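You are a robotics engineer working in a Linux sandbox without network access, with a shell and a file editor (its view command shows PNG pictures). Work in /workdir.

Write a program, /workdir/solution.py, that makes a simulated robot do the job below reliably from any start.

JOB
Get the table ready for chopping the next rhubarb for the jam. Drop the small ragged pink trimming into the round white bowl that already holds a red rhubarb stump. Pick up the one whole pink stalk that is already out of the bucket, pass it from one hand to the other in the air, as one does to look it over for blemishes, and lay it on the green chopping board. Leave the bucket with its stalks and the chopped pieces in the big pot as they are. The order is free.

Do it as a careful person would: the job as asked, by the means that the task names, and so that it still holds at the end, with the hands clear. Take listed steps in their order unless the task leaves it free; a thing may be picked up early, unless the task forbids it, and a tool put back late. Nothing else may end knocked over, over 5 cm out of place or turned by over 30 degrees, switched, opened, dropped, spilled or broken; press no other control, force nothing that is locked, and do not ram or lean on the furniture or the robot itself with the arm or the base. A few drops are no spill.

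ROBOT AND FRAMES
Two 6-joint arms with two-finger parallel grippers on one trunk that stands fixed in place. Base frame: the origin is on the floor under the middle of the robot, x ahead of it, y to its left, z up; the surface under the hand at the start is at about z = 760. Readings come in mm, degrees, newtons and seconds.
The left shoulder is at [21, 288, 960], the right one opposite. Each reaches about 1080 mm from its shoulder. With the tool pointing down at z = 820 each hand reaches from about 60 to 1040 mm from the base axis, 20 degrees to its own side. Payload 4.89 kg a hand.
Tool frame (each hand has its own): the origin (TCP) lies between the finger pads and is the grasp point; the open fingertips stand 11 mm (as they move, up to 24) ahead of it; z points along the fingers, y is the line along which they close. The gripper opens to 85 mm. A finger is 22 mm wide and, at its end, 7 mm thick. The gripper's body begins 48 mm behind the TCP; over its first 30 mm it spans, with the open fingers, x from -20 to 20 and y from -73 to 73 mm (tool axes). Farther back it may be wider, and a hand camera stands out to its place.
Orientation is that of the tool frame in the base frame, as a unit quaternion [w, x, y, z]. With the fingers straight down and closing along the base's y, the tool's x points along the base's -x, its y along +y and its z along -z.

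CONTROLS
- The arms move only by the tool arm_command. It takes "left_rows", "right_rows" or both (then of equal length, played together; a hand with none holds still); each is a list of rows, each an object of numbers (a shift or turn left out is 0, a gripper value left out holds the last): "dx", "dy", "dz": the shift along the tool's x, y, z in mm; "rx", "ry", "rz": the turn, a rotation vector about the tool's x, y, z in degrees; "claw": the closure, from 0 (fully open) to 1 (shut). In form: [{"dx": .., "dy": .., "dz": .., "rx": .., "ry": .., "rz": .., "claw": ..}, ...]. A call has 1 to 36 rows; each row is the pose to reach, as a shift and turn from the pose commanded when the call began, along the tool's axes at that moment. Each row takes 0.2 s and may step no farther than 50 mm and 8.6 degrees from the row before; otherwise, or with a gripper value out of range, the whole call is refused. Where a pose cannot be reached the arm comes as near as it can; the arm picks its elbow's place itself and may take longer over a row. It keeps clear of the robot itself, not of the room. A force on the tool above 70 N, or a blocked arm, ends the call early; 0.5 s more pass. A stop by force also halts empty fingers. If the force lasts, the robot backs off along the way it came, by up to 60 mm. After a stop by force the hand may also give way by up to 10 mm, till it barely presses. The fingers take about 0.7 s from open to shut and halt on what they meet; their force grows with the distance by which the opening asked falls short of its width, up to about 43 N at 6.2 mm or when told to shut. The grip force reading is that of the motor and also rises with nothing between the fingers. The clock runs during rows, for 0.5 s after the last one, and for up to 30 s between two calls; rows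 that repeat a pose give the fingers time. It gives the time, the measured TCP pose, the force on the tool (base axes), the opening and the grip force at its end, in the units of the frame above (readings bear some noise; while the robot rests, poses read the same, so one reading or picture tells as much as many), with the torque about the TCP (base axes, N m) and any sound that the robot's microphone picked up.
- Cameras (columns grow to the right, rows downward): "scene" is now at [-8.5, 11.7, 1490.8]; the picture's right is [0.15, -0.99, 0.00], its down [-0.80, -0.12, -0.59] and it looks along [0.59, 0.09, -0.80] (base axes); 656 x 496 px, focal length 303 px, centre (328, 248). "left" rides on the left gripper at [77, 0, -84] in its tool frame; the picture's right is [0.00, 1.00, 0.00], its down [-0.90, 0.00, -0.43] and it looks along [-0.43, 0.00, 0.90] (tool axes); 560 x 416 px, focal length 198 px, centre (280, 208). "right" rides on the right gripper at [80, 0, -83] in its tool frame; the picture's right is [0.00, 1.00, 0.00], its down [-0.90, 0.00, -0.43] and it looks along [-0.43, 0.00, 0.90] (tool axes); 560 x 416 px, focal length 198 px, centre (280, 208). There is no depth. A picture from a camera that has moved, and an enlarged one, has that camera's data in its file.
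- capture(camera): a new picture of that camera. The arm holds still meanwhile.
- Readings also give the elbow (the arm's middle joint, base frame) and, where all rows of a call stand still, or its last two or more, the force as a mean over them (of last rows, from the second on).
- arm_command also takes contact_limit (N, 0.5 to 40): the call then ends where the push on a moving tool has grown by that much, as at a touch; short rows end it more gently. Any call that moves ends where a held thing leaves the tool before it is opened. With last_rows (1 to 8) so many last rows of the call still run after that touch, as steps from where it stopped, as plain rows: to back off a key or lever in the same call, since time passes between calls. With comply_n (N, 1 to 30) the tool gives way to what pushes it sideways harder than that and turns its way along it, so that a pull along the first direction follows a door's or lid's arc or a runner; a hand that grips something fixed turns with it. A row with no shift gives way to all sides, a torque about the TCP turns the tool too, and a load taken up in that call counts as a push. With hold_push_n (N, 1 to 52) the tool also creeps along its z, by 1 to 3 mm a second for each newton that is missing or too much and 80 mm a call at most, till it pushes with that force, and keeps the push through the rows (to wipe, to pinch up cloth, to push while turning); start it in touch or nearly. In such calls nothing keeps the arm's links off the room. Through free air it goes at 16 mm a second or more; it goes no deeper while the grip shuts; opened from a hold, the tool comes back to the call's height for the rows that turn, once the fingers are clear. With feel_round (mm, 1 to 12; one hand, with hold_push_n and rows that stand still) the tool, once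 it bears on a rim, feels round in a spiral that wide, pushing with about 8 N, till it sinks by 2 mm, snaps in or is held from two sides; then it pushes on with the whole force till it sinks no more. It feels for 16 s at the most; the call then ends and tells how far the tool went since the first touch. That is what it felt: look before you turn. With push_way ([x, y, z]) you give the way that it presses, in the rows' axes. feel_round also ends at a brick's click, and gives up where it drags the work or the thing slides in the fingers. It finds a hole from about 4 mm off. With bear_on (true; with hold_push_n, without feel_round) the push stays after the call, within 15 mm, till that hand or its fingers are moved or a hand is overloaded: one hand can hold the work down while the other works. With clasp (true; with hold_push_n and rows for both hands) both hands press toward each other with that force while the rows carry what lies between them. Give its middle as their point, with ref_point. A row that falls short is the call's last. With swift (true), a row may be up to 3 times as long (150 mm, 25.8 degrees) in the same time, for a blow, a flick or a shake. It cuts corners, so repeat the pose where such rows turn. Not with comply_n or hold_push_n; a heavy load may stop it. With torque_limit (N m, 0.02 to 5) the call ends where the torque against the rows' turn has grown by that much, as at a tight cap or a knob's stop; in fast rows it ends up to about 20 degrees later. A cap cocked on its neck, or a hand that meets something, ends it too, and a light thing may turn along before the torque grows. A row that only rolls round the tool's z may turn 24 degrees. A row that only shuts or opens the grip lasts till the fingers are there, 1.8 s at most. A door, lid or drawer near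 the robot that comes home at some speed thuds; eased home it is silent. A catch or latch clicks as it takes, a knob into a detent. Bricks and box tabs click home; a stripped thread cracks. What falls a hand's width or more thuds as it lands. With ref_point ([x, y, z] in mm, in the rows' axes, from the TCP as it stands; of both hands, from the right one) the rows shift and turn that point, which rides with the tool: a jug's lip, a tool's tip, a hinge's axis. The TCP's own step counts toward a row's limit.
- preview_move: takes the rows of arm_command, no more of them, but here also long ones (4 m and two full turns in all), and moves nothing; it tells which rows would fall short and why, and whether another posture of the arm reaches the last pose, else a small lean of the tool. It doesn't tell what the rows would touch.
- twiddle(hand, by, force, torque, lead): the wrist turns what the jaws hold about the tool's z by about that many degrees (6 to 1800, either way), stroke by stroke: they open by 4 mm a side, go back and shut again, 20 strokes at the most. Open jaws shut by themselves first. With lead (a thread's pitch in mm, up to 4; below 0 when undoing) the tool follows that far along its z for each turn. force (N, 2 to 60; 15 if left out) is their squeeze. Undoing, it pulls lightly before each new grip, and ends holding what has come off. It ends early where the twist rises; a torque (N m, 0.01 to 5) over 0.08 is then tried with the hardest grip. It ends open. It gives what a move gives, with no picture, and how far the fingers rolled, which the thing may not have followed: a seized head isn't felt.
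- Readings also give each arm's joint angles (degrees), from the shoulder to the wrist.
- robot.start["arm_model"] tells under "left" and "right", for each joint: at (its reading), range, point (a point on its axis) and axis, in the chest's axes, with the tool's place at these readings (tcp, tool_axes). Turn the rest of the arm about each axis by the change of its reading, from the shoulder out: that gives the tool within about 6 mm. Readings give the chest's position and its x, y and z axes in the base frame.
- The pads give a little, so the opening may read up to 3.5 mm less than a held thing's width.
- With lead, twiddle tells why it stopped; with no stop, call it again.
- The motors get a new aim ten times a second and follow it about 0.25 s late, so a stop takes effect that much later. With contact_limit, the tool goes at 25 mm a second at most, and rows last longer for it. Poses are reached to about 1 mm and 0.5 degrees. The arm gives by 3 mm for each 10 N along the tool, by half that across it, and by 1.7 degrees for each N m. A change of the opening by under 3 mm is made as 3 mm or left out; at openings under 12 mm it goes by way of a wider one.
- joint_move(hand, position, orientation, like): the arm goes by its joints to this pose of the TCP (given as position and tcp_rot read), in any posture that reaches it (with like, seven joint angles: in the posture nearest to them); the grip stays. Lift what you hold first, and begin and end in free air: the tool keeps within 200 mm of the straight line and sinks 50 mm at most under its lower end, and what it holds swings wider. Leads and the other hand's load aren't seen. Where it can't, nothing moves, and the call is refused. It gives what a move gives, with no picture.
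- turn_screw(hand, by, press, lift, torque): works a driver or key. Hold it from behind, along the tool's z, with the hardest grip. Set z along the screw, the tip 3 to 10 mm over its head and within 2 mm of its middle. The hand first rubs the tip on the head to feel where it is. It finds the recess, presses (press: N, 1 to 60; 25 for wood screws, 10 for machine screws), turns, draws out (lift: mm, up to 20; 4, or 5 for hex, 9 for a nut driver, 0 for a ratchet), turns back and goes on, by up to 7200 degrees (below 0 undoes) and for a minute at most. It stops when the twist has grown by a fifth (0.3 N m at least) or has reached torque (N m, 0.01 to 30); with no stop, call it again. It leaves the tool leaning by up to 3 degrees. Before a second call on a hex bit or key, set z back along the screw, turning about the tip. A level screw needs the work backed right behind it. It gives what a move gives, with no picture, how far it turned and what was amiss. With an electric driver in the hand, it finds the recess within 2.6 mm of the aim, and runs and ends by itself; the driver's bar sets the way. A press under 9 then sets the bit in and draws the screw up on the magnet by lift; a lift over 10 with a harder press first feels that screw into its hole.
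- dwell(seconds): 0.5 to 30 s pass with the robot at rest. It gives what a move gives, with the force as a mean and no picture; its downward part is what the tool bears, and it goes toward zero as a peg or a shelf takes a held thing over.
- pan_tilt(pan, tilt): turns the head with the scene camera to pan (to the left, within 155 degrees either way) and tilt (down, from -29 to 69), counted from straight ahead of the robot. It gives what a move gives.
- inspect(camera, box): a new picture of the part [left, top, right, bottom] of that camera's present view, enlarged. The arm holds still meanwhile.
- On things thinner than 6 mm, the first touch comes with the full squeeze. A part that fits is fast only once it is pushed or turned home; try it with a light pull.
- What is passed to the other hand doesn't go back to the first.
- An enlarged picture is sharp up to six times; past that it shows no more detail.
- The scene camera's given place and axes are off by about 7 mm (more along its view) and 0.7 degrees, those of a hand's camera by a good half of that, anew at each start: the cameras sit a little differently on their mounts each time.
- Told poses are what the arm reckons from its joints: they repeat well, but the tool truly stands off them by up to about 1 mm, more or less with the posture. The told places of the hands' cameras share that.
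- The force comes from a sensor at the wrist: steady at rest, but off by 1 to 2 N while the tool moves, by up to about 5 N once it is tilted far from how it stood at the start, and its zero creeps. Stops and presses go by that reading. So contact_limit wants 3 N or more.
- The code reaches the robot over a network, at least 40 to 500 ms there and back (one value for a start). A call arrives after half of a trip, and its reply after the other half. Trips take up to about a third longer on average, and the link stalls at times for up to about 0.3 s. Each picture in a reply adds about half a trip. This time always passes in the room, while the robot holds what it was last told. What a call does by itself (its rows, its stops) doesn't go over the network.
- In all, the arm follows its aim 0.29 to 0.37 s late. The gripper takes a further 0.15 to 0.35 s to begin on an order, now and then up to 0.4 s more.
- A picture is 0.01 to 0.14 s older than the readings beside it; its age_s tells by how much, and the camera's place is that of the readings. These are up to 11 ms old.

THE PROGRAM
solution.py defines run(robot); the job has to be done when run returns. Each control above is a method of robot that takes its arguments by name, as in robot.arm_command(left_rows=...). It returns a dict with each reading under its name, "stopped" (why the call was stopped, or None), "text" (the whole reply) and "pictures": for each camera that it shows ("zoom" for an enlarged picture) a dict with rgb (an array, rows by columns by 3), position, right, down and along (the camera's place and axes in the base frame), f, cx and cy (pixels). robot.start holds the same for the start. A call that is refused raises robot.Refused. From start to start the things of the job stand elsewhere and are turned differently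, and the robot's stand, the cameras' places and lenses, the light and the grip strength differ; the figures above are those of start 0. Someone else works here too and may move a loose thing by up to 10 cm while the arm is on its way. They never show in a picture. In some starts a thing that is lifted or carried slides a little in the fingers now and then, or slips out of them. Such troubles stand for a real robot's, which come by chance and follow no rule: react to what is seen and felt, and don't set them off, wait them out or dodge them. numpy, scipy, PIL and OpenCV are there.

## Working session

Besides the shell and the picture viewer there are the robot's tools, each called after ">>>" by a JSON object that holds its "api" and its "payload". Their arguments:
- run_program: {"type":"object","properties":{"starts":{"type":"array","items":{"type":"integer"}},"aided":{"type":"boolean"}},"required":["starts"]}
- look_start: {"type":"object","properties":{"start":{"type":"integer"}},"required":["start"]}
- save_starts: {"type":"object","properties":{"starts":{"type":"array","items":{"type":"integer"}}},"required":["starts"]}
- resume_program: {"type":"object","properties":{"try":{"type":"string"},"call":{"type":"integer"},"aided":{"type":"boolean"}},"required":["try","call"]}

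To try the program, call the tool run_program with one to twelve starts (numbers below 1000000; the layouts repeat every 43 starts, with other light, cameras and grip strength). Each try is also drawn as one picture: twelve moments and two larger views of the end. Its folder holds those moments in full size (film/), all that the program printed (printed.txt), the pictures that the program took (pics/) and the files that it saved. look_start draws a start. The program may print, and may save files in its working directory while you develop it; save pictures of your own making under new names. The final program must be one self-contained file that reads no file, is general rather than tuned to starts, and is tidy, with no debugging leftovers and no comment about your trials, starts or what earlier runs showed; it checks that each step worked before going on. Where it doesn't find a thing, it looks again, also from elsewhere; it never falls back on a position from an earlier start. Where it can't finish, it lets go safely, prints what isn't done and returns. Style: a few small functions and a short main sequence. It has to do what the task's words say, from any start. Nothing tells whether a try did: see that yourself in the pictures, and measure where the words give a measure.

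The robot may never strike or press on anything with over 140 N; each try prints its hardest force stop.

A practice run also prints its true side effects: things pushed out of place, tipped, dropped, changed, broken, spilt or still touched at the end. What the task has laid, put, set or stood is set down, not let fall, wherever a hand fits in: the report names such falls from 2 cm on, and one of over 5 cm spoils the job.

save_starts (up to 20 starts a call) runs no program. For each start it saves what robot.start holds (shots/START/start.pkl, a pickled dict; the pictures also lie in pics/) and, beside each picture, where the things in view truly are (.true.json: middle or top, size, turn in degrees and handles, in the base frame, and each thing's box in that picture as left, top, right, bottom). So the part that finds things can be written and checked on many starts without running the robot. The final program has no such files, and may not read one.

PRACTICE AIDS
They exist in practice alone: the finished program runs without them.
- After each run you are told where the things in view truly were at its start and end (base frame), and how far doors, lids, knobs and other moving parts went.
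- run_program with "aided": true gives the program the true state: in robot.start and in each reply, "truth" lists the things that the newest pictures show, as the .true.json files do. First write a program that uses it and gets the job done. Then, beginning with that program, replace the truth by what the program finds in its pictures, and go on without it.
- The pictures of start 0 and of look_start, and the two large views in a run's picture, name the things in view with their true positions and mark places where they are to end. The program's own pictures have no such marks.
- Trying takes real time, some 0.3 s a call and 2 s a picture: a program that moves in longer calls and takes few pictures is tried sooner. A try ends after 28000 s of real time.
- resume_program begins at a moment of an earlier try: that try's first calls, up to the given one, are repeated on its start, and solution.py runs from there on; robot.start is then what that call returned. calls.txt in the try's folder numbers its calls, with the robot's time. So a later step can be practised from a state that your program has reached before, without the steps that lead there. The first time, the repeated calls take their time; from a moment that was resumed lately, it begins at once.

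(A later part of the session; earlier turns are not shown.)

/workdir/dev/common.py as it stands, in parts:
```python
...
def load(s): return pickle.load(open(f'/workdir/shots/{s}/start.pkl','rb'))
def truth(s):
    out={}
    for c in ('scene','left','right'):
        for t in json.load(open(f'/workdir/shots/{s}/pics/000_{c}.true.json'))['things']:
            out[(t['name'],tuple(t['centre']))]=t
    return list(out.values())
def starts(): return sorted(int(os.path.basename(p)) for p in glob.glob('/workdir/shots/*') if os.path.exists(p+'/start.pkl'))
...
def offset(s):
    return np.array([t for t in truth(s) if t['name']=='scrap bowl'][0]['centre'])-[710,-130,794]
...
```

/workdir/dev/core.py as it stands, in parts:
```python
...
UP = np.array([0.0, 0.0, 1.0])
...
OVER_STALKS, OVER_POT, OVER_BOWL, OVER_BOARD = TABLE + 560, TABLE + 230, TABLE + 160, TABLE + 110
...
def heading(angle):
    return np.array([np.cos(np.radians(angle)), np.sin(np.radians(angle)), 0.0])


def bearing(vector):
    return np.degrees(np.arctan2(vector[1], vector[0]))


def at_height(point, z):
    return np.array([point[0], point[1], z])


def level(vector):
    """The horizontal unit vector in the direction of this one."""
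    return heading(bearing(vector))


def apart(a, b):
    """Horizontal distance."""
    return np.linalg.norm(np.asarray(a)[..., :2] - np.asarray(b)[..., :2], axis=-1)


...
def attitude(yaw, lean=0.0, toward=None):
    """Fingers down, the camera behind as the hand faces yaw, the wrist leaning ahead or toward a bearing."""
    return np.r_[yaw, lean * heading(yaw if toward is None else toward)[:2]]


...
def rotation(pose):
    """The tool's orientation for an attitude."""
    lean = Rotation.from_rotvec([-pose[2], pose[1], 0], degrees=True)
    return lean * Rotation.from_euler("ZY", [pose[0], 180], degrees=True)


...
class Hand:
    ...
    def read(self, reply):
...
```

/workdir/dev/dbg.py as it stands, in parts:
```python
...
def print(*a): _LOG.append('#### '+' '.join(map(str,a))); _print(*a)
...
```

View /workdir/runs/017_start215/film.png

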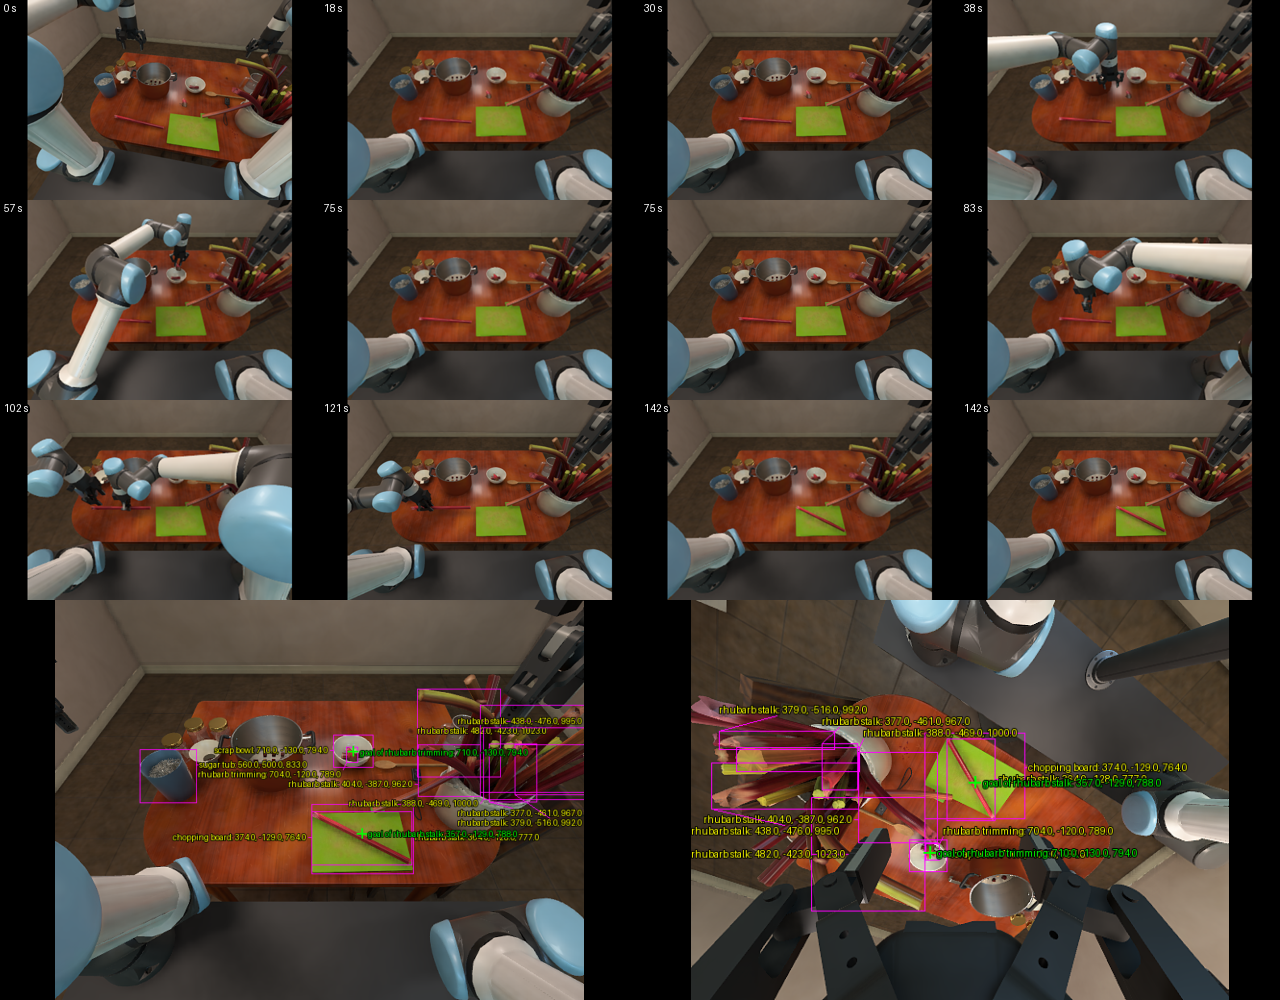

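```bash
cd /workdir/dev; cat > esc.py <<'E'
from common import *
exec(open('core.py').read())
np.set_printoptions(precision=0,suppress=True,linewidth=200)
seen={}
for s in starts():
    o=offset(s)
    for t in truth(s):
        if t['name']=='rhubarb stalk' and t['centre'][2]>880: seen.setdefault(int(t['size'][0]),(np.array(t['centre'])-o,t['size'],t['yaw']))
pts=[]
for L,(c,size,yaw) in sorted(seen.items()):
    dz=c[2]-772; h=np.sqrt(max((L/2)**2-dz**2,0)); d=heading(yaw)
    if d@(c-[470,-520,0])<0: d=-d
    tip=c+h*d+dz*UP
    if L==593: line=[c+[10,-40,30],np.array([475,-330,1165.]),np.array([449,-208,1206.])]
    elif L==472: line=[c+[0,-20,15],np.array([395,-310,1070.]),np.array([390,-233,1110.])]
    elif L==419: line=[np.array([470,-400,960.]),np.array([436,-180,821.])]
    else: line=[c,tip]
    for a,b in zip(line,line[1:]): pts+=list(np.linspace(a,b,12))
    if __name__=='__main__' and tip[2]>1120: print(L,c,line[-1],end='; ')
pts=np.array(pts)
base=np.array([60,-420,960.])
def arm(p,yaw=0):
    d=apart(p,base); az=bearing(p-base)-np.degrees(np.arcsin(134/d)); r=np.sqrt(d*d-134**2)-100; z=p[2]+242-960
    D=np.hypot(r,z); a=np.arctan2(z,r)+np.arccos(np.clip((425**2+D*D-392**2)/(2*425*D),-1,1))
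    e=base+425*(np.cos(a)*heading(az)+np.sin(a)*UP); w=base+r*heading(az)+z*UP; side=heading(az+90)
    links=[np.c_[np.linspace(e,w,9),[64,55,46,46,46,46,46,46,52]],np.c_[np.linspace(base,e,8)+138*side,[62]*8],np.c_[[w+134*side,p+242*UP],[55,55]]]
    gap=85; finger = [(gap / 2 + 2, 8, 9), (gap / 2 + 10, -10, 13), (gap / 2 + 20, -30, 13),(44 + gap / 6, -55, 14), (44 + gap / 6, -78, 14)]
    hand = np.array([(0, s * y, z, r) for y, z, r in finger for s in (-1, 1)]+ [(0, 0, z, 42) for z in (-105, -150, -195)] + [(55, 0, -115, 15), (85, 0, -95, 24)])
    return np.vstack(links),np.c_[p+rotation(attitude(yaw)).apply(hand[:,:3]),hand[:,3]]
def clear(p,o,yaw=0): return [ (np.linalg.norm(b[:,None,:3]-(pts+o),axis=2)-b[:,3:]-15).min() for b in arm(p,yaw)]
def tail(P):
    p=P[-1]; return P+[at_height(np.minimum(p[:2],[600,100]),OVER_STALKS),np.array([250,-250,OVER_STALKS])]
def old(p,b):
    away=level(p-b); a=p+50*level(away*[2,1,0]); return tail([p,a,a+130*level(away*[.5,1,0])+70*UP])
def new(p,b):
    away=level(p-b); far=b[0]+205
    lim=lambda q:np.r_[min(q[0],max(p[0],far)),q[1:]]
    a=lim(p+50*level(away*[2,1,0])); return tail([p,a,lim(a+130*level(away*[.5,1,0])+70*UP)])
def new2(p,b):
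    away=level(p-b); out=np.clip(b[0]+200-p[0],-50,50) if away[0]>0.05 else 50*away[0]
    a=p+50*level([max(out,0) if away[0]>0.05 else out,35,0]); return tail([p,a,a+[0,130,70]])
if __name__=='__main__':
    print()
    for s in starts():
        st=load(s); o=offset(s); p=np.array(st['right_position']); b=o+[445,-505,980]
        row=[]
        for pol in (old,new,new2):
            P=pol(p,b); C=np.array([clear(x,o) for u,v in zip(P,P[1:]) for x in np.linspace(u,v,12)]); row.append(C.min(0))
        c0=np.array(clear(p,o))
        if min(r.min() for r in row)<45: print(s,o[:2],p-o,'start',c0,'old',row[0],'new',row[1],'new2',row[2])
E
python esc.py
```

```text
395 [ 496. -402.  959.] [ 545. -361. 1146.]; 412 [ 400. -502.  969.] [ 345. -527. 1166.]; 432 [ 377. -461.  967.] [ 347. -373. 1162.]; 434 [ 373. -515.  975.] [ 296. -515. 1178.]; 444 [ 421. -496.  961.] [ 372. -390. 1150.]; 449 [ 527. -448.  959.] [ 650. -467. 1146.]; 471 [ 379. -516.  991.] [ 319. -454. 1210.]; 472 [ 402. -387.  962.] [ 390. -233. 1110.]; 487 [ 439. -476.  996.] [ 348. -448. 1220.]; 489 [ 540. -470.  988.] [ 544. -356. 1204.]; 507 [ 388. -470. 1001.] [ 292. -419. 1230.]; 593 [ 481. -423. 1023.] [ 449. -208. 1206.]; 
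0 [0. 0.] [ 582. -235. 1147.] start [97. 22.] old [48. 22.] new [48. 22.] new2 [49. 22.]
3 [50.  0.] [ 364. -231. 1099.] start [51.  5.] old [51.  5.] new [51.  5.] new2 [51.  5.]
4 [50.  0.] [ 558. -244. 1076.] start [ 51. -13.] old [ 48. -13.] new [ 48. -13.] new2 [ 50. -13.]
7 [50.  0.] [ 660. -342. 1061.] start [33. -2.] old [-36.  -2.] new [33. -2.] new2 [33. -2.]
10 [  0. -50.] [ 587. -302. 1082.] start [61. -7.] old [61. -7.] new [61. -7.] new2 [61. -7.]
12 [50.  0.] [ 288. -192. 1047.] start [42. 61.] old [42. 61.] new [42. 61.] new2 [42. 61.]
13 [50.  0.] [ 483. -172. 1082.] start [58. -3.] old [58. -3.] new [58. -3.] new2 [56. -3.]
14 [  0. -50.] [ 565. -265. 1055.] start [34. -1.] old [33. -1.] new [33. -1.] new2 [33. -1.]
15 [  50. -100.] [ 326. -188. 1104.] start [99. 37.] old [99. 37.] new [99. 37.] new2 [99. 37.]
16 [100.   0.] [ 327. -207. 1125.] start [87. 41.] old [87. 41.] new [87. 41.] new2 [87. 41.]
18 [100.   0.] [ 347. -159. 1048.] start [51. 18.] old [51. 18.] new [51. 18.] new2 [51. 18.]
19 [0. 0.] [ 612. -260. 1103.] start [75. 28.] old [37. 28.] new [58. 28.] new2 [54. 28.]
20 [  50. -100.] [ 314. -203. 1065.] start [77. 44.] old [77. 44.] new [77. 44.] new2 [77. 44.]
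21 [100. -50.] [ 614. -280. 1040.] start [33. 36.] old [17. 36.] new [16. 36.] new2 [14. 36.]
22 [  50. -100.] [ 333. -178. 1043.] start [63. 29.] old [63. 29.] new [63. 29.] new2 [63. 29.]
23 [50.  0.] [ 368. -224. 1120.] start [73.  6.] old [73.  6.] new [73.  6.] new2 [73.  5.]
24 [100.   0.] [ 321. -218. 1096.] start [61. 44.] old [61. 44.] new [61. 44.] new2 [61. 44.]
25 [   0. -100.] [ 495. -163. 1101.] start [81.  7.] old [81.  7.] new [81.  7.] new2 [80.  7.]
26 [  0. -50.] [ 557. -226. 1124.] start [ 92. -11.] old [ 85. -11.] new [ 85. -11.] new2 [ 88. -11.]
27 [ 50. -50.] [ 370. -172. 1112.] start [91. -3.] old [91. -3.] new [91. -3.] new2 [91. -3.]
28 [   0. -100.] [ 350. -220. 1130.] start [105.  24.] old [105.  24.] new [105.  24.] new2 [105.  24.]
29 [0. 0.] [ 342. -184. 1087.] start [57. 22.] old [57. 22.] new [57. 22.] new2 [57. 22.]
30 [50.  0.] [ 353. -251. 1054.] start [7. 6.] old [7. 6.] new [7. 6.] new2 [7. 6.]
48 [  50. -100.] [ 352. -152. 1132.] start [125.  29.] old [125.  29.] new [125.  29.] new2 [125.  29.]
129 [0. 0.] [ 629. -329. 1125.] start [86. -8.] old [17. -8.] new [81. -8.] new2 [76. -8.]
132 [50.  0.] [ 363. -233. 1096.] start [48.  6.] old [48.  6.] new [48.  6.] new2 [48.  6.]
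133 [50.  0.] [ 556. -224. 1126.] start [ 86. -11.] old [ 61. -11.] new [ 61. -11.] new2 [ 65. -11.]
138 [100. -50.] [ 326. -159. 1078.] start [79. 37.] old [79. 37.] new [79. 37.] new2 [79. 37.]
141 [50.  0.] [ 366. -227. 1091.] start [45.  2.] old [45.  2.] new [45.  2.] new2 [45.  2.]
143 [  0. -50.] [ 631. -289. 1111.] start [81. 28.] old [50. 28.] new [81. 28.] new2 [81. 28.]
148 [0. 0.] [ 609. -218. 1104.] start [77. 32.] old [39. 32.] new [45. 32.] new2 [44. 32.]
155 [  0. -50.] [ 540. -223. 1068.] start [36. -3.] old [34. -3.] new [34. -3.] new2 [35. -3.]
158 [0. 0.] [ 636. -308. 1114.] start [79.  9.] old [14.  9.] new [76.  9.] new2 [67.  9.]
160 [ 100. -100.] [ 357. -225. 1143.] start [110.  28.] old [110.  28.] new [110.  28.] new2 [110.  27.]
172 [0. 0.] [ 595. -326. 1074.] start [57. -4.] old [55. -4.] new [55. -4.] new2 [55. -4.]
181 [100. -50.] [ 358. -273. 1135.] start [88. 11.] old [88. 11.] new [88. 11.] new2 [88. 11.]
196 [100.   0.] [ 344. -167. 1137.] start [110.  31.] old [110.  31.] new [110.  31.] new2 [110.  31.]
201 [0. 0.] [ 609. -326. 1122.] start [84. -1.] old [39. -1.] new [80. -1.] new2 [79. -1.]
215 [0. 0.] [ 698. -404. 1094.] start [73. 20.] old [-39.  20.] new [72. 20.] new2 [61. 20.]
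217 [100. -50.] [ 320. -170. 1064.] start [67. 42.] old [67. 42.] new [67. 42.] new2 [67. 42.]
222 [50.  0.] [ 291. -185. 1051.] start [45. 62.] old [45. 62.] new [45. 62.] new2 [45. 62.]
227 [50.  0.] [ 360. -238. 1123.] start [73. 18.] old [73. 18.] new [73. 18.] new2 [73. 18.]
228 [50.  0.] [ 506. -294. 1116.] start [74. -0.] old [ 74. -18.] new [ 74. -18.] new2 [ 74. -16.]
233 [100.   0.] [ 333. -194. 1117.] start [83. 33.] old [83. 33.] new [83. 33.] new2 [83. 33.]
234 [0. 0.] [ 587. -271. 1103.] start [73.  3.] old [60.  3.] new [61.  3.] new2 [61.  3.]
239 [100.   0.] [ 411. -229. 1148.] start [104.   7.] old [104.   6.] new [104.   6.] new2 [104.   6.]
244 [0. 0.] [ 600. -242. 1121.] start [84. 24.] old [43. 24.] new [51. 24.] new2 [50. 24.]
258 [0. 0.] [ 510. -232. 1040.] start [22. -2.] old [ 8. -2.] new [ 8. -2.] new2 [ 7. -2.]
272 [  0. -50.] [ 568. -260. 1064.] start [41. -4.] old [40. -4.] new [40. -4.] new2 [41. -4.]
275 [ 50. -50.] [ 335. -228. 1052.] start [33. 16.] old [33. 16.] new [33. 16.] new2 [33. 16.]
282 [100.   0.] [ 343. -170. 1136.] start [108.  29.] old [108.  29.] new [108.  29.] new2 [108.  29.]
287 [0. 0.] [ 581. -287. 1095.] start [70. -7.] old [68. -7.] new [68. -7.] new2 [66. -7.]
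301 [0. 0.] [ 578. -291. 1092.] start [ 68. -11.] old [ 67. -11.] new [ 67. -11.] new2 [ 67. -11.]
330 [0. 0.] [ 601. -240. 1125.] start [87. 26.] old [41. 26.] new [50. 26.] new2 [49. 26.]
```

```bash
cd /workdir && cat dev/p4_job.py
```

```text
# ---------------------------------------------------------------- the workplace

class Kitchen:
    """Both hands, the head camera, and what has been seen to stand in the way."""

    def __init__(self, robot):
        self.robot = robot
        self.left, self.right = Hand(robot, "left"), Hand(robot, "right")
        self.head_error = np.zeros(3)
        self.bowl = self.pot = self.bucket = None
        self.stalk_passed = False

    def glance(self, finder, box=None):
        """Look over the table, or closer at a part of the view, with the head."""
        if box is None:
            picture = self.robot.capture(camera="scene")["pictures"]["scene"]
        else:
            picture = self.robot.inspect(camera="scene", box=box)["pictures"]["zoom"]
        return finder(dict(picture, position=picture["position"] + self.head_error), [600, 0], (950, 1600))

    def search(self, finder, name):
        """Look with the head, then closer with the head, then from above with the left hand if both are free."""
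        found = None
        for box in (None, [180, 110, 476, 334], [40, 150, 336, 374], [320, 110, 616, 334]):
            if found is None:
                found = self.glance(finder, box)
        if found is None and not self.left.holding and not self.right.holding:
            for x, y in ((450, 420), (480, 220), (520, 20), (700, -30)):
                if found is None:
                    self.left.move(np.array([x, y, OVER_POT + 50]), attitude(-90), gap=FULL_GAP)
                    found = finder(self.left.look(), [x, y - 100], (900, 900))
            self.park(self.left)
        if found is None:
            raise Trouble(f"the {name} is not to be seen")
        return found

    def correct_head(self, from_head, from_hand):
        """A hand's camera close by is truer than the head's; a large difference means that the thing moved."""
        shift = at_height(from_hand - from_head, 0)
        if np.linalg.norm(self.head_error + shift) < 32:
            self.head_error, self.bowl, self.pot = self.head_error + shift, self.bowl + shift, self.pot + shift

    def best(self, hand, options, avoid_bowl=True):
        """Of (cost, plan) pairs, the plan whose cost and strain are least."""
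        bowl = self.bowl if avoid_bowl else None
        return min(options, key=lambda o: o[0] + strain(hand, o[1], bowl, self.pot, self.bucket))[1]

    def park(self, hand):
        """Go up and out of the head's view, keeping away from the bucket."""
        if hand.position[2] < OVER_BOARD:
            hand.move(hand.position - hand.rotation.apply((OVER_BOARD + 10 - hand.position[2]) * UP))
        if hand.position[2] < OVER_POT - 10:
            inward = level(hand.base - hand.position) if hand is self.left else np.zeros(3)
            hand.move(at_height(hand.position + 50 * inward, OVER_POT))
        if hand is self.left:
            hand.move(np.array([400, 480, OVER_POT + 210]), attitude(-45), gap=FULL_GAP)
        elif hand.position[1] > -200 or hand.position[2] < OVER_STALKS - 20:
            hand.move(at_height(np.minimum(hand.position[:2], [600, 100]), OVER_STALKS), gap=FULL_GAP)
            hand.move(np.array([250, -250, OVER_STALKS]), attitude(30))

    def let_go(self):
        """Set down whatever is held and park both hands."""
        for hand in sorted((self.left, self.right), key=lambda h: bool(h.holding)):
            if hand.holding:
                with suppress(Trouble):
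                    hand.feel(at_height(hand.position, TABLE + 15), force=6)
                hand.release()
            self.park(hand)


def clear_the_view(kitchen):
    """Draw the right hand away from among the bucket's stalks and park both hands."""
    right = kitchen.right
    kitchen.park(kitchen.left)
    kitchen.robot.pan_tilt(pan=0, tilt=55)
    seen = [kitchen.glance(find_bucket), find_bucket(right.look(), right.position - [0, 200, 0], (700, 600))]
    seen = sorted((b for b in seen if b is not None), key=lambda b: apart(b, right.position))
    away = level(right.position - seen[0]) if seen else heading(90)
    right.feel(right.position + 50 * level(away * [2, 1, 0]), force=5)
    right.move(right.position + 130 * level(away * [0.5, 1, 0]) + 70 * UP)
    kitchen.park(right)


def survey(kitchen):
    """Find what the hands have to keep clear of."""
    kitchen.bucket = kitchen.search(find_bucket, "bucket")
    kitchen.pot = kitchen.search(find_pot, "pot")
    kitchen.bowl = kitchen.search(find_bowl, "bowl")


# ---------------------------------------------------------------- the trimming

def way_out(kitchen, point):
    """The direction from a point toward the robot and away from the things near it."""
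    things = ((kitchen.bowl, BOWL_RADIUS), (kitchen.pot, POT_RADIUS + POT_HANDLE), (kitchen.bucket, 2 * BUCKET_RADIUS))
    pushes = [level(point - middle) / max(apart(point, middle) - radius, 25) ** 2 for middle, radius in things]
    return level(sum(pushes) + level(-point) / 100 ** 2)


def plan_trimming(kitchen, trimming):
    """A grip across the pink end or, where the open fingers have no room, shut fingertips behind it or on it."""
    hand, options = kitchen.left, []
    for half_turns, skew, lean in product(range(-2, 3), (0, -12, 12), range(-10, 30, 5)):
        pose = attitude(bearing(trimming.axis) + 180 * half_turns + skew, lean, bearing(trimming.axis) + skew)
        cost = 0.02 * skew ** 2 + 0.01 * (lean - 3) ** 2 + 0.4 * max(0, -lean)
        options.append((cost, touching(trimming.centre, TABLE, pose, OPEN_GAP)))
    out = way_out(kitchen, trimming.centre)
    for behind, yaw, lean, toward in product((0, 30), range(-180, 136, 45), (8, 20, 32), range(0, 360, 45)):
        point = trimming.centre + 12 * trimming.axis - behind * out
        options.append((22 - behind / 3 + 0.005 * lean ** 2, touching(point, TABLE, attitude(yaw, lean, toward), 0)))
    return kitchen.best(hand, [(cost + 0.015 * swing(plan.pose, hand.attitude), plan) for cost, plan in options])


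def close_in(kitchen, trimming):
    """Come down to the trimming, looking again on the way; returns it and the plan as last corrected."""
    hand = kitchen.left
    plan = plan_trimming(kitchen, trimming)
    hand.move(at_height(plan.position + 150 * level(hand.base - plan.position), OVER_POT), plan.pose, plan.gap)
    for look in range(TRIES):
        hand.move(backed_off(plan, 105), plan.pose, plan.gap)
        seen = hand.seek(find_trimming, trimming.centre, (340, 340), "trimming")
        if look == 0:
            kitchen.correct_head(trimming.centre, seen.centre)
        bowl = find_bowl(hand.picture, kitchen.bowl, (420, 420))
        kitchen.bowl = kitchen.bowl if bowl is None else bowl
        trimming, last, plan = seen, plan, plan_trimming(kitchen, seen)
        if swing(plan.pose, last.pose) < 25 and apart(backed_off(plan, 105), backed_off(last, 105)) < 35:
            break
        hand.move(at_height(hand.position + 80 * level(hand.base - hand.position), OVER_POT))
        hand.move(hand.position, plan.pose, plan.gap)
    hand.move(backed_off(plan, 45), plan.pose, plan.gap)
    seen = find_trimming(hand.look(), trimming.centre, (300, 300)) or trimming      # the fingers may hide it
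    if apart(seen.centre, trimming.centre) > 15:
        raise Trouble("the trimming has moved")
    return trimming, plan._replace(position=plan.position + seen.centre - trimming.centre)


def pick_trimming(kitchen, trimming):
    """Take up the trimming, first drawing it into the open if need be; returns its middle in the tool frame."""
    hand = kitchen.left
    for _ in range(TRIES):
        trimming, plan = close_in(kitchen, trimming)
        hand.feel(backed_off(plan, 14))
        hand.land(plan.position)
        if plan.gap:
            break
        hand.drag(50 * way_out(kitchen, trimming.centre))
        kitchen.park(hand)
        trimming = kitchen.search(find_trimming, "trimming")
    else:
        raise Trouble("there is no room to take the trimming")
    hand.move(hand.position + (tips_ahead(30) - tips_ahead(OPEN_GAP) - 1) * UP)
    hand.grip("trimming", 2.5, 45)
    middle = hand.rotation.inv().apply(11 * trimming.axis) + 18 * UP
    hand.move(hand.position - hand.rotation.apply(90 * UP))
    hand.move(at_height(hand.position, OVER_BOWL))
    return middle


def plan_drop(kitchen, middle):
    """The plan that brings this point of the left tool just under the bowl's rim."""
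    hand, options = kitchen.left, []
    for turn, lean, side in product(range(-135, 136, 45), range(0, 45, 5), (0, -25, -50)):
        pose = attitude(hand.attitude[0] + turn, lean, bearing(hand.base - kitchen.bowl) + side)
        position = kitchen.bowl - 14 * UP - rotation(pose).apply(middle)
        stretch = hand.body(at_height(position, OVER_BOWL), pose, 0)[1]
        cost = 0.03 * abs(turn) + 0.006 * lean ** 2 + 0.1 * max(0.0, stretch - EASY_STRETCH) ** 2
        options.append((cost, Plan(position, pose, 48)))
    return kitchen.best(hand, options, avoid_bowl=False)


def reach_over_bowl(kitchen, middle):
    """Hold the left hand over the bowl, as a second look confirms; returns the plan for the drop."""
    hand = kitchen.left
    for _ in range(TRIES):
        plan, aim = plan_drop(kitchen, middle), kitchen.bowl
        hand.move(at_height(plan.position, OVER_BOWL), plan.pose)
        seen = find_bowl(hand.look(), aim, (450, 450))
        if seen is None:
            hand.move(at_height(hand.position + 80 * level(hand.base - aim), OVER_POT))
            hand.move(np.array([420, 200, OVER_POT]))
            seen = kitchen.search(find_bowl, "bowl")
            hand.move(at_height(seen + 120 * level(hand.base - seen), OVER_POT))
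            hand.move(at_height(plan.position, OVER_BOWL))
        kitchen.bowl = seen
        if apart(seen, aim) < 25:
            return plan._replace(position=plan.position + seen - aim)
    raise Trouble("the hand does not get over the bowl")


def drop_trimming(kitchen, middle):
    hand = kitchen.left
    for _ in range(TRIES):
        plan = reach_over_bowl(kitchen, middle)
        hand.move(at_height(plan.position, OVER_BOWL - 15))
        hand.feel(plan.position, force=3)
        arrived = hand.position[2] < plan.position[2] + 30
        if arrived:
            hand.release()
        hand.move(at_height(hand.position, OVER_BOWL))
        if arrived:
            return
    raise Trouble("the hand does not get into the bowl")


def look_into_bowl(kitchen):
    """A picture from over the bowl; the left hand is parked afterwards."""
    hand = kitchen.left
    if apart(hand.position, kitchen.bowl) > BOWL_RADIUS:
        hand.move(at_height(kitchen.bowl + 160 * level(hand.base - kitchen.bowl), OVER_POT + 30))
        reach_over_bowl(kitchen, np.zeros(3))
    picture = hand.look()
    kitchen.park(hand)
    return picture


def trimming_step(kitchen):
    survey(kitchen)
    trimming = kitchen.glance(find_trimming)
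    if trimming is None:
        picture = look_into_bowl(kitchen)
        if trimming_in_bowl(picture, kitchen.bowl):
            return
        trimming = find_trimming(picture, kitchen.bowl, (500, 500)) or kitchen.search(find_trimming, "trimming")
    drop_trimming(kitchen, pick_trimming(kitchen, trimming))
    if not trimming_in_bowl(look_into_bowl(kitchen), kitchen.bowl):
        raise Trouble("the trimming is not in the bowl")


# ---------------------------------------------------------------- the stalk

def plan_stalk_grip(kitchen, hand, stalk):
    """Take the stalk a little off its middle, toward the hand's own side, with the camera outward."""
    outward = stalk.axis * (hand.sign if stalk.axis[1] > 0 else -hand.sign)
    point = stalk.centre + GRIP_OFFSET[hand.side] * outward
    return kitchen.best(hand, [(-lean, touching(point, TABLE, attitude(bearing(-outward), lean), OPEN_GAP))
                               for lean in range(GRIP_LEAN[hand.side], -35, -5)])


def pick_stalk(kitchen, hand):
    stalk = kitchen.search(find_stalk, "stalk")
    plan = plan_stalk_grip(kitchen, hand, stalk)
    if hand is kitchen.right:
        hand.move(np.array([330, 100, OVER_STALKS]), plan.pose)
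    hand.move(at_height(plan.position + 40 * level(hand.base - plan.position), OVER_POT), plan.pose)
    for _ in range(TRIES):
        hand.move(at_height(plan.position, OVER_BOWL), leant(plan.pose, -GRIP_LEAN[hand.side]))
        last, stalk = stalk, hand.seek(find_stalk, stalk.centre, (640, 640), "stalk")
        plan = plan_stalk_grip(kitchen, hand, stalk)
        if alike(stalk, last, 20, 6):
            break
    hand.move(plan.position + 35 * UP, plan.pose, plan.gap)
    hand.land(plan.position, slack=13)
    hand.move(hand.position + (tips_ahead(20) - tips_ahead(OPEN_GAP) + 1) * UP)
    hand.grip("stalk", 8, 32)
    hand.move(at_height(hand.position, OVER_BOARD))


def plan_taking(kitchen):
    """Look the held stalk over; returns the left hand's plan, its distance from the middle, and the stalk's slope."""
    left, right = kitchen.left, kitchen.right
    outward = heading(right.attitude[0])
    left.move(right.position + [120, 165, 125], attitude(-90), gap=OPEN_GAP)
    seen = find_held_stalk(left.look(), right.position, outward)
    if seen is None or seen[0] < STALK_LENGTH / 2:
        raise Trouble("the stalk does not stick out of the right hand as it should")
    middle = seen[0] - STALK_LENGTH / 2
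    slope = seen[1] - np.clip(seen[1], -SLOPE_ERROR, SLOPE_ERROR)
    spacing = max(middle + GRIP_OFFSET["left"], 95)
    underside = right.tip_height() + spacing * np.tan(np.radians(slope))
    pose = attitude(bearing(-outward), np.clip(GRIP_LEAN["left"] + slope, -35, -10))
    return touching(right.position + spacing * outward, underside - 7, pose, 20), spacing - middle, slope


def hand_over(kitchen, board):
    """Pass the stalk from the right hand to the left, which ends holding it level; returns how far from its middle."""
    left, right = kitchen.left, kitchen.right
    y = np.clip(right.position[1], board.centre[1] + 260, 220)
    right.move(np.array([board.centre[0] + 10, y, PASSING]), turned(right.attitude, 90))
    plan, offset, slope = plan_taking(kitchen)
    left.move(backed_off(plan, 90), plan.pose)
    left.move(backed_off(plan, 35))
    if left.feel(plan.position):
        raise Trouble("the left hand bumped the stalk")
    left.grip("stalk", 8, 32)
    right.release()
    right.move(right.position - right.rotation.apply(70 * UP))
    left.move(left.position, leant(plan.pose, -slope))
    kitchen.stalk_passed = True
    kitchen.park(right)
    return offset


def plan_laying(kitchen, board, offset):
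    """Lay the stalk along the diagonal that keeps it and the hand farthest from the bucket."""
    slant = np.degrees(np.arctan2(BOARD_WIDTH - 20, BOARD_LENGTH - 12))
    outward = max((heading(bearing(board.axis) + a) for a in (slant, -slant, 180 + slant, 180 - slant)),
                  key=lambda d: apart(board.centre + offset * d, kitchen.bucket)
                  + 2 * apart(board.centre + np.outer([-1, 1], d) * STALK_LENGTH / 2, kitchen.bucket).min())
    pose = turned(kitchen.left.attitude, (bearing(-outward) + 225) % 360 - 225)
    return touching(board.centre + offset * outward, board.centre[2], pose, 20)


def lay_stalk(kitchen, offset):
    hand = kitchen.left
    board = kitchen.search(find_board, "board")
    for _ in range(TRIES):
        plan = plan_laying(kitchen, board, offset)
        hand.move(plan.position + 50 * UP, plan.pose)
        last, board = board, kitchen.glance(find_board)
        if board is None or alike(board, last, 15, 8):
            break
    hand.move(plan.position + 30 * UP)
    hand.land(plan.position, force=6, slack=20)
    hand.release()


def stalk_on_board(kitchen):
    stalk, board = kitchen.search(find_stalk, "stalk"), kitchen.search(find_board, "board")
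    ends = stalk.centre - board.centre + np.outer([-1, 1], stalk.axis) * STALK_LENGTH / 2
    across = np.cross(UP, board.axis)
    return abs(ends @ board.axis).max() < BOARD_LENGTH / 2 + 35 and abs(ends @ across).max() < BOARD_WIDTH / 2 + 35


def stalk_step(kitchen):
    survey(kitchen)
    if kitchen.stalk_passed:
        pick_stalk(kitchen, kitchen.left)
        offset = GRIP_OFFSET["left"]
    else:
        board = kitchen.search(find_board, "board")
        pick_stalk(kitchen, kitchen.right)
        offset = hand_over(kitchen, board)
    lay_stalk(kitchen, offset)
    kitchen.park(kitchen.left)
    if not stalk_on_board(kitchen):
        raise Trouble("the stalk does not lie well on the board")


# ---------------------------------------------------------------- the job

def persist(kitchen, step):
    """Run a step until it has worked; tells whether it did."""
    for _ in range(TRIES):
        try:
            step(kitchen)
            return True
        except (Trouble, kitchen.robot.Refused) as trouble:
            print(f"starting over: {trouble}")
        try:
            kitchen.let_go()
        except (Trouble, kitchen.robot.Refused) as trouble:
            print(f"while letting go: {trouble}")
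    return False


def run(robot):
    kitchen = Kitchen(robot)
    ready = persist(kitchen, clear_the_view)
    for step, name in ((trimming_step, "the trimming into the bowl"), (stalk_step, "the stalk onto the board")):
        print(f"{'done' if ready and persist(kitchen, step) else 'not done'}: {name}")
```

```bash
cd /workdir && cat dev/p1_head.py dev/p3_move.py
```

```text
"""Drop the rhubarb trimming into the scrap bowl, then pass the loose stalk from
the right hand to the left in the air and lay it on the chopping board.

Lengths are in mm and angles in degrees, in the base frame unless said otherwise.
"""
from collections import namedtuple
from contextlib import suppress
from itertools import product

import cv2
import numpy as np
from scipy import ndimage
from scipy.spatial.transform import Rotation

TABLE = 760.0
UP = np.array([0.0, 0.0, 1.0])

# Sizes of the things.
STALK_LENGTH = 340.0
BOARD_LENGTH, BOARD_WIDTH, BOARD_HEIGHT = 298.0, 205.0, 8.0
BOWL_RADIUS, BOWL_HEIGHT = 75.0, 68.0
POT_RADIUS, POT_HEIGHT, POT_HANDLE = 116.0, 160.0, 55.0
BUCKET_RADIUS, BUCKET_HEIGHT = 125.0, 220.0
STALKS_REACH = 420.0            # the wrists keep this far from the bucket's middle if they can

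# The robot.
FULL_GAP, EMPTY_GAP = 85.0, 0.5
WRIST_BACK, WRIST_ASIDE, WRIST_LINK = 242.0, 134.0, 100.0
EASY_STRETCH, EASY_ROLL = 785.0, 150.0

# Heights of the TCP.
OVER_STALKS, OVER_POT, OVER_BOWL, OVER_BOARD = TABLE + 560, TABLE + 230, TABLE + 160, TABLE + 110
PASSING = TABLE + 140

OPEN_GAP = 58.0
GRIP_OFFSET = {"right": 45.0, "left": 55.0}     # from the stalk's middle
GRIP_LEAN = {"right": 0, "left": -15}           # outward, to leave room for the other hand
SLOPE_ERROR = 3.0                               # of a held stalk in the hand camera's slanted view
TRIES = 6

Thing = namedtuple("Thing", "centre axis")      # axis: unit vector along its length
Blob = namedtuple("Blob", "centre axis length width area mask")
Plan = namedtuple("Plan", "position pose gap")


class Trouble(Exception):
    """A step did not work out."""


def heading(angle):
    return np.array([np.cos(np.radians(angle)), np.sin(np.radians(angle)), 0.0])


def bearing(vector):
    return np.degrees(np.arctan2(vector[1], vector[0]))


def at_height(point, z):
    return np.array([point[0], point[1], z])


def level(vector):
    """The horizontal unit vector in the direction of this one."""
    return heading(bearing(vector))


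def apart(a, b):
    """Horizontal distance."""
    return np.linalg.norm(np.asarray(a)[..., :2] - np.asarray(b)[..., :2], axis=-1)


def alike(a, b, distance, angle):
    """Whether two sightings of a long thing agree."""
    return apart(a.centre, b.centre) < distance and abs(a.axis @ b.axis) > np.cos(np.radians(angle))


# ---------------------------------------------------------------- moving

def attitude(yaw, lean=0.0, toward=None):
    """Fingers down, the camera behind as the hand faces yaw, the wrist leaning ahead or toward a bearing."""
    return np.r_[yaw, lean * heading(yaw if toward is None else toward)[:2]]


def turned(pose, yaw):
    """The attitude turned about the upright to this yaw."""
    return attitude(yaw, np.linalg.norm(pose[1:]), bearing(pose[1:]) + yaw - pose[0])


def leant(pose, lean):
    """The attitude with the wrist leaning this much further ahead."""
    return np.r_[pose[0], pose[1:] + lean * heading(pose[0])[:2]]


def swing(a, b):
    """The turn between two attitudes."""
    return abs(a[0] - b[0]) + np.linalg.norm(a[1:] - b[1:])


def rotation(pose):
    """The tool's orientation for an attitude."""
    lean = Rotation.from_rotvec([-pose[2], pose[1], 0], degrees=True)
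    return lean * Rotation.from_euler("ZY", [pose[0], 180], degrees=True)


def backed_off(plan, distance):
    """The TCP's place this far before the planned one, along the fingers."""
    return plan.position - distance * rotation(plan.pose).apply(UP)


def tips_ahead(gap):
    """How far the fingertips stand ahead of the TCP."""
    return np.sqrt(57.5 ** 2 - (gap / 2 - 5.5) ** 2) - 33


def touching(point, surface, pose, gap):
    """The plan that sets the fingertips on a level surface, about this point."""
    fingers = rotation(pose).apply(UP)
    tips = at_height(point, surface + 11 * np.linalg.norm(fingers[:2]))
    return Plan(tips - tips_ahead(gap) * fingers, pose, gap)


class Hand:
    def __init__(self, robot, side):
        self.robot, self.side = robot, side
        self.sign = 1 if side == "left" else -1
        self.base = np.add(robot.start["chest position"], robot.start["arm_model"][side]["point"][0])
        self.attitude = np.zeros(3)
        self.holding = self.picture = None
        self.read(robot.start)

    def read(self, reply):
        self.position = np.array(reply[self.side + "_position"], float)
        self.rotation = Rotation.from_quat(np.roll(reply[self.side + "_tcp_rot"], -1))
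        self.gap = reply[self.side + "_finger_gap"]
        wrist = -self.rotation.apply(UP)
        lean = np.degrees(np.arccos(min(wrist[2], 1.0))) * level(wrist)[:2]
        yaw = (rotation(np.r_[0, lean]).inv() * self.rotation).as_rotvec(degrees=True)[2]
        self.attitude = np.r_[self.attitude[0] - (self.attitude[0] + yaw + 180) % 360 + 180, lean]

    def command(self, rows, **options):
        """Send rows and tell whether they were stopped; a load that is lost is trouble."""
        reply = self.robot.arm_command(**{self.side + "_rows": rows}, **options)
        self.read(reply)
        if self.holding and (self.gap < EMPTY_GAP or "left the tool" in str(reply["stopped"])):
            lost, self.holding = self.holding, None
            raise Trouble(f"the {lost} slipped out of the {self.side} hand")
        return bool(reply["stopped"])

    def rows(self, position, pose, shares):
        inverse, rows = self.rotation.inv(), []
        for share in shares:
            shift = inverse.apply(share * (position - self.position))
            turn = inverse * rotation(self.attitude + share * (pose - self.attitude))
            values = np.r_[shift, turn.as_rotvec(degrees=True)].tolist()
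            rows.append(dict(zip(("dx", "dy", "dz", "rx", "ry", "rz"), values)))
        return rows

    def move(self, position, pose=None, gap=None):
        """A straight move through free air that starts and ends softly."""
        pose = self.attitude if pose is None else pose
        step = 18 if self.holding else 30
        count = 2 + int(max(np.linalg.norm(position - self.position) / step, swing(pose, self.attitude) / 5))
        if count > 35:
            self.move((self.position + position) / 2, (self.attitude + pose) / 2, gap)
            return self.move(position, pose)
        t = np.minimum(np.arange(1, count + 2) / count, 1)
        rows = self.rows(position, pose, t * t * (3 - 2 * t))
        if gap is not None:
            rows[0]["claw"] = 1 - gap / FULL_GAP
        if self.command(rows) or np.linalg.norm(position - self.position) > 25:
            raise Trouble(f"the {self.side} hand could not finish a move")

    def feel(self, position, force=4.0):
        """Creep toward a position; tells whether something was touched first."""
        count = min(36, 1 + int(np.linalg.norm(position - self.position) / 4))
        return self.command(self.rows(position, self.attitude, np.arange(1, count + 1) / count), contact_limit=force)

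    def land(self, position, force=4.0, slack=14):
        """Feel down to the surface on which the TCP would stand at this position."""
        self.feel(position - 6 * UP, force)
        if self.position[2] > position[2] + slack:
            raise Trouble(f"something is in the way under the {self.side} hand")

    def drag(self, shift):
        """Slide along the table, pressing lightly on what is under the fingertips."""
        rows = self.rows(self.position + shift, self.attitude, np.linspace(0, 1, 16))
        self.command(rows, hold_push_n=6, push_way=self.rotation.inv().apply(-UP).tolist())

    def grip(self, name, thinnest, widest):
        self.command([{"claw": 1.0}])
        if not thinnest < self.gap < widest:
            self.release()
            raise Trouble(f"the {self.side} hand did not get hold of the {name}")
        self.holding = name

    def release(self):
        self.holding = None
        self.command([{"claw": max(0.0, 1 - max(48, self.gap + 15) / FULL_GAP)}])

    def tip_height(self):
        return self.position[2] - touching(self.position, 0, self.attitude, self.gap).position[2]

    def look(self):
        self.picture = self.robot.capture(camera=self.side)["pictures"][self.side]
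        return self.picture

    def seek(self, finder, near, span, name):
        """Look for a thing with the hand's camera, and once more from higher up if need be."""
        found = finder(self.look(), near, span)
        if found is None:
            self.move(self.position + 70 * UP + 40 * level(self.base - self.position))
            found = finder(self.look(), near, span)
        if found is None:
            raise Trouble(f"the {name} is no longer where it was seen")
        return found

    def body(self, position, pose, gap):
        """Balls (x, y, z, radius) that cover the hand, camera and wrist; the arm's stretch and the wrist's roll."""
        turn = rotation(pose)
        fingers = turn.apply(UP)
        outer = position - WRIST_BACK * fingers
        offset = np.degrees(np.arcsin(min(1.0, WRIST_ASIDE / apart(outer, self.base))))
        azimuth = bearing(outer - self.base) + self.sign * offset
        link = np.cross(fingers, heading(azimuth + 90))
        inner = outer - WRIST_LINK * link / np.linalg.norm(link)
        forearm = inner + self.sign * WRIST_ASIDE * heading(azimuth + 90)
        stretch = np.hypot((inner - self.base) @ heading(azimuth), inner[2] - self.base[2])
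        finger = [(gap / 2 + 2, 12, 9), (gap / 2 + 10, -10, 13), (gap / 2 + 20, -30, 13),
                  (44 + gap / 6, -55, 14), (44 + gap / 6, -78, 14)]
        hand = np.array([(0, side * y, z, r) for y, z, r in finger for side in (-1, 1)]
                        + [(0, 0, z, 42) for z in (-105, -150, -195)] + [(55, 0, -115, 15), (85, 0, -95, 24)])
        wrist = [np.r_[joint, 62] for joint in (outer, inner, (inner + forearm) / 2, forearm)]
        return np.vstack([np.c_[position + turn.apply(hand[:, :3]), hand[:, 3]], wrist]), stretch, pose[0] - azimuth


def room_to_bowl(balls, bowl):
    rounding = np.clip((balls[:, 2] + balls[:, 3] - TABLE + 10) / (BOWL_HEIGHT + 10), 0, 1) ** 0.35
    aside = np.maximum(apart(balls, bowl) - BOWL_RADIUS * rounding, 0)
    return (np.hypot(aside, np.maximum(balls[:, 2] - bowl[2], 0)) - balls[:, 3]).min()


def room_to_pot(balls, pot):
    handle = POT_HANDLE * (balls[:, 2] + balls[:, 3] > pot[2] - 50)
    aside = np.maximum(apart(balls, pot) - POT_RADIUS - handle, 0)
    return (np.hypot(aside, np.maximum(balls[:, 2] - pot[2], 0)) - balls[:, 3]).min()


def strain(hand, plan, bowl, pot, bucket):
    """How awkward a plan and its approach are: near things, near the bucket's stalks, or near the arm's limits."""
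    balls, stretch, roll = hand.body(*plan)
    way = np.vstack([balls - np.r_[rotation(plan.pose).apply(d * UP), 0] for d in (0, 35, 70, 105)])
    room = min(room_to_pot(way, pot), np.inf if bowl is None else room_to_bowl(way, bowl))
    too_near = np.maximum(STALKS_REACH - apart(balls[-5:-2], bucket), 0)
    return (0.1 * max(0.0, 18 - room) ** 2 + 0.002 * (too_near ** 2).sum()
            + 0.1 * max(0.0, stretch - EASY_STRETCH) ** 2 + 0.5 * max(0.0, abs(roll) - EASY_ROLL) ** 2)
```

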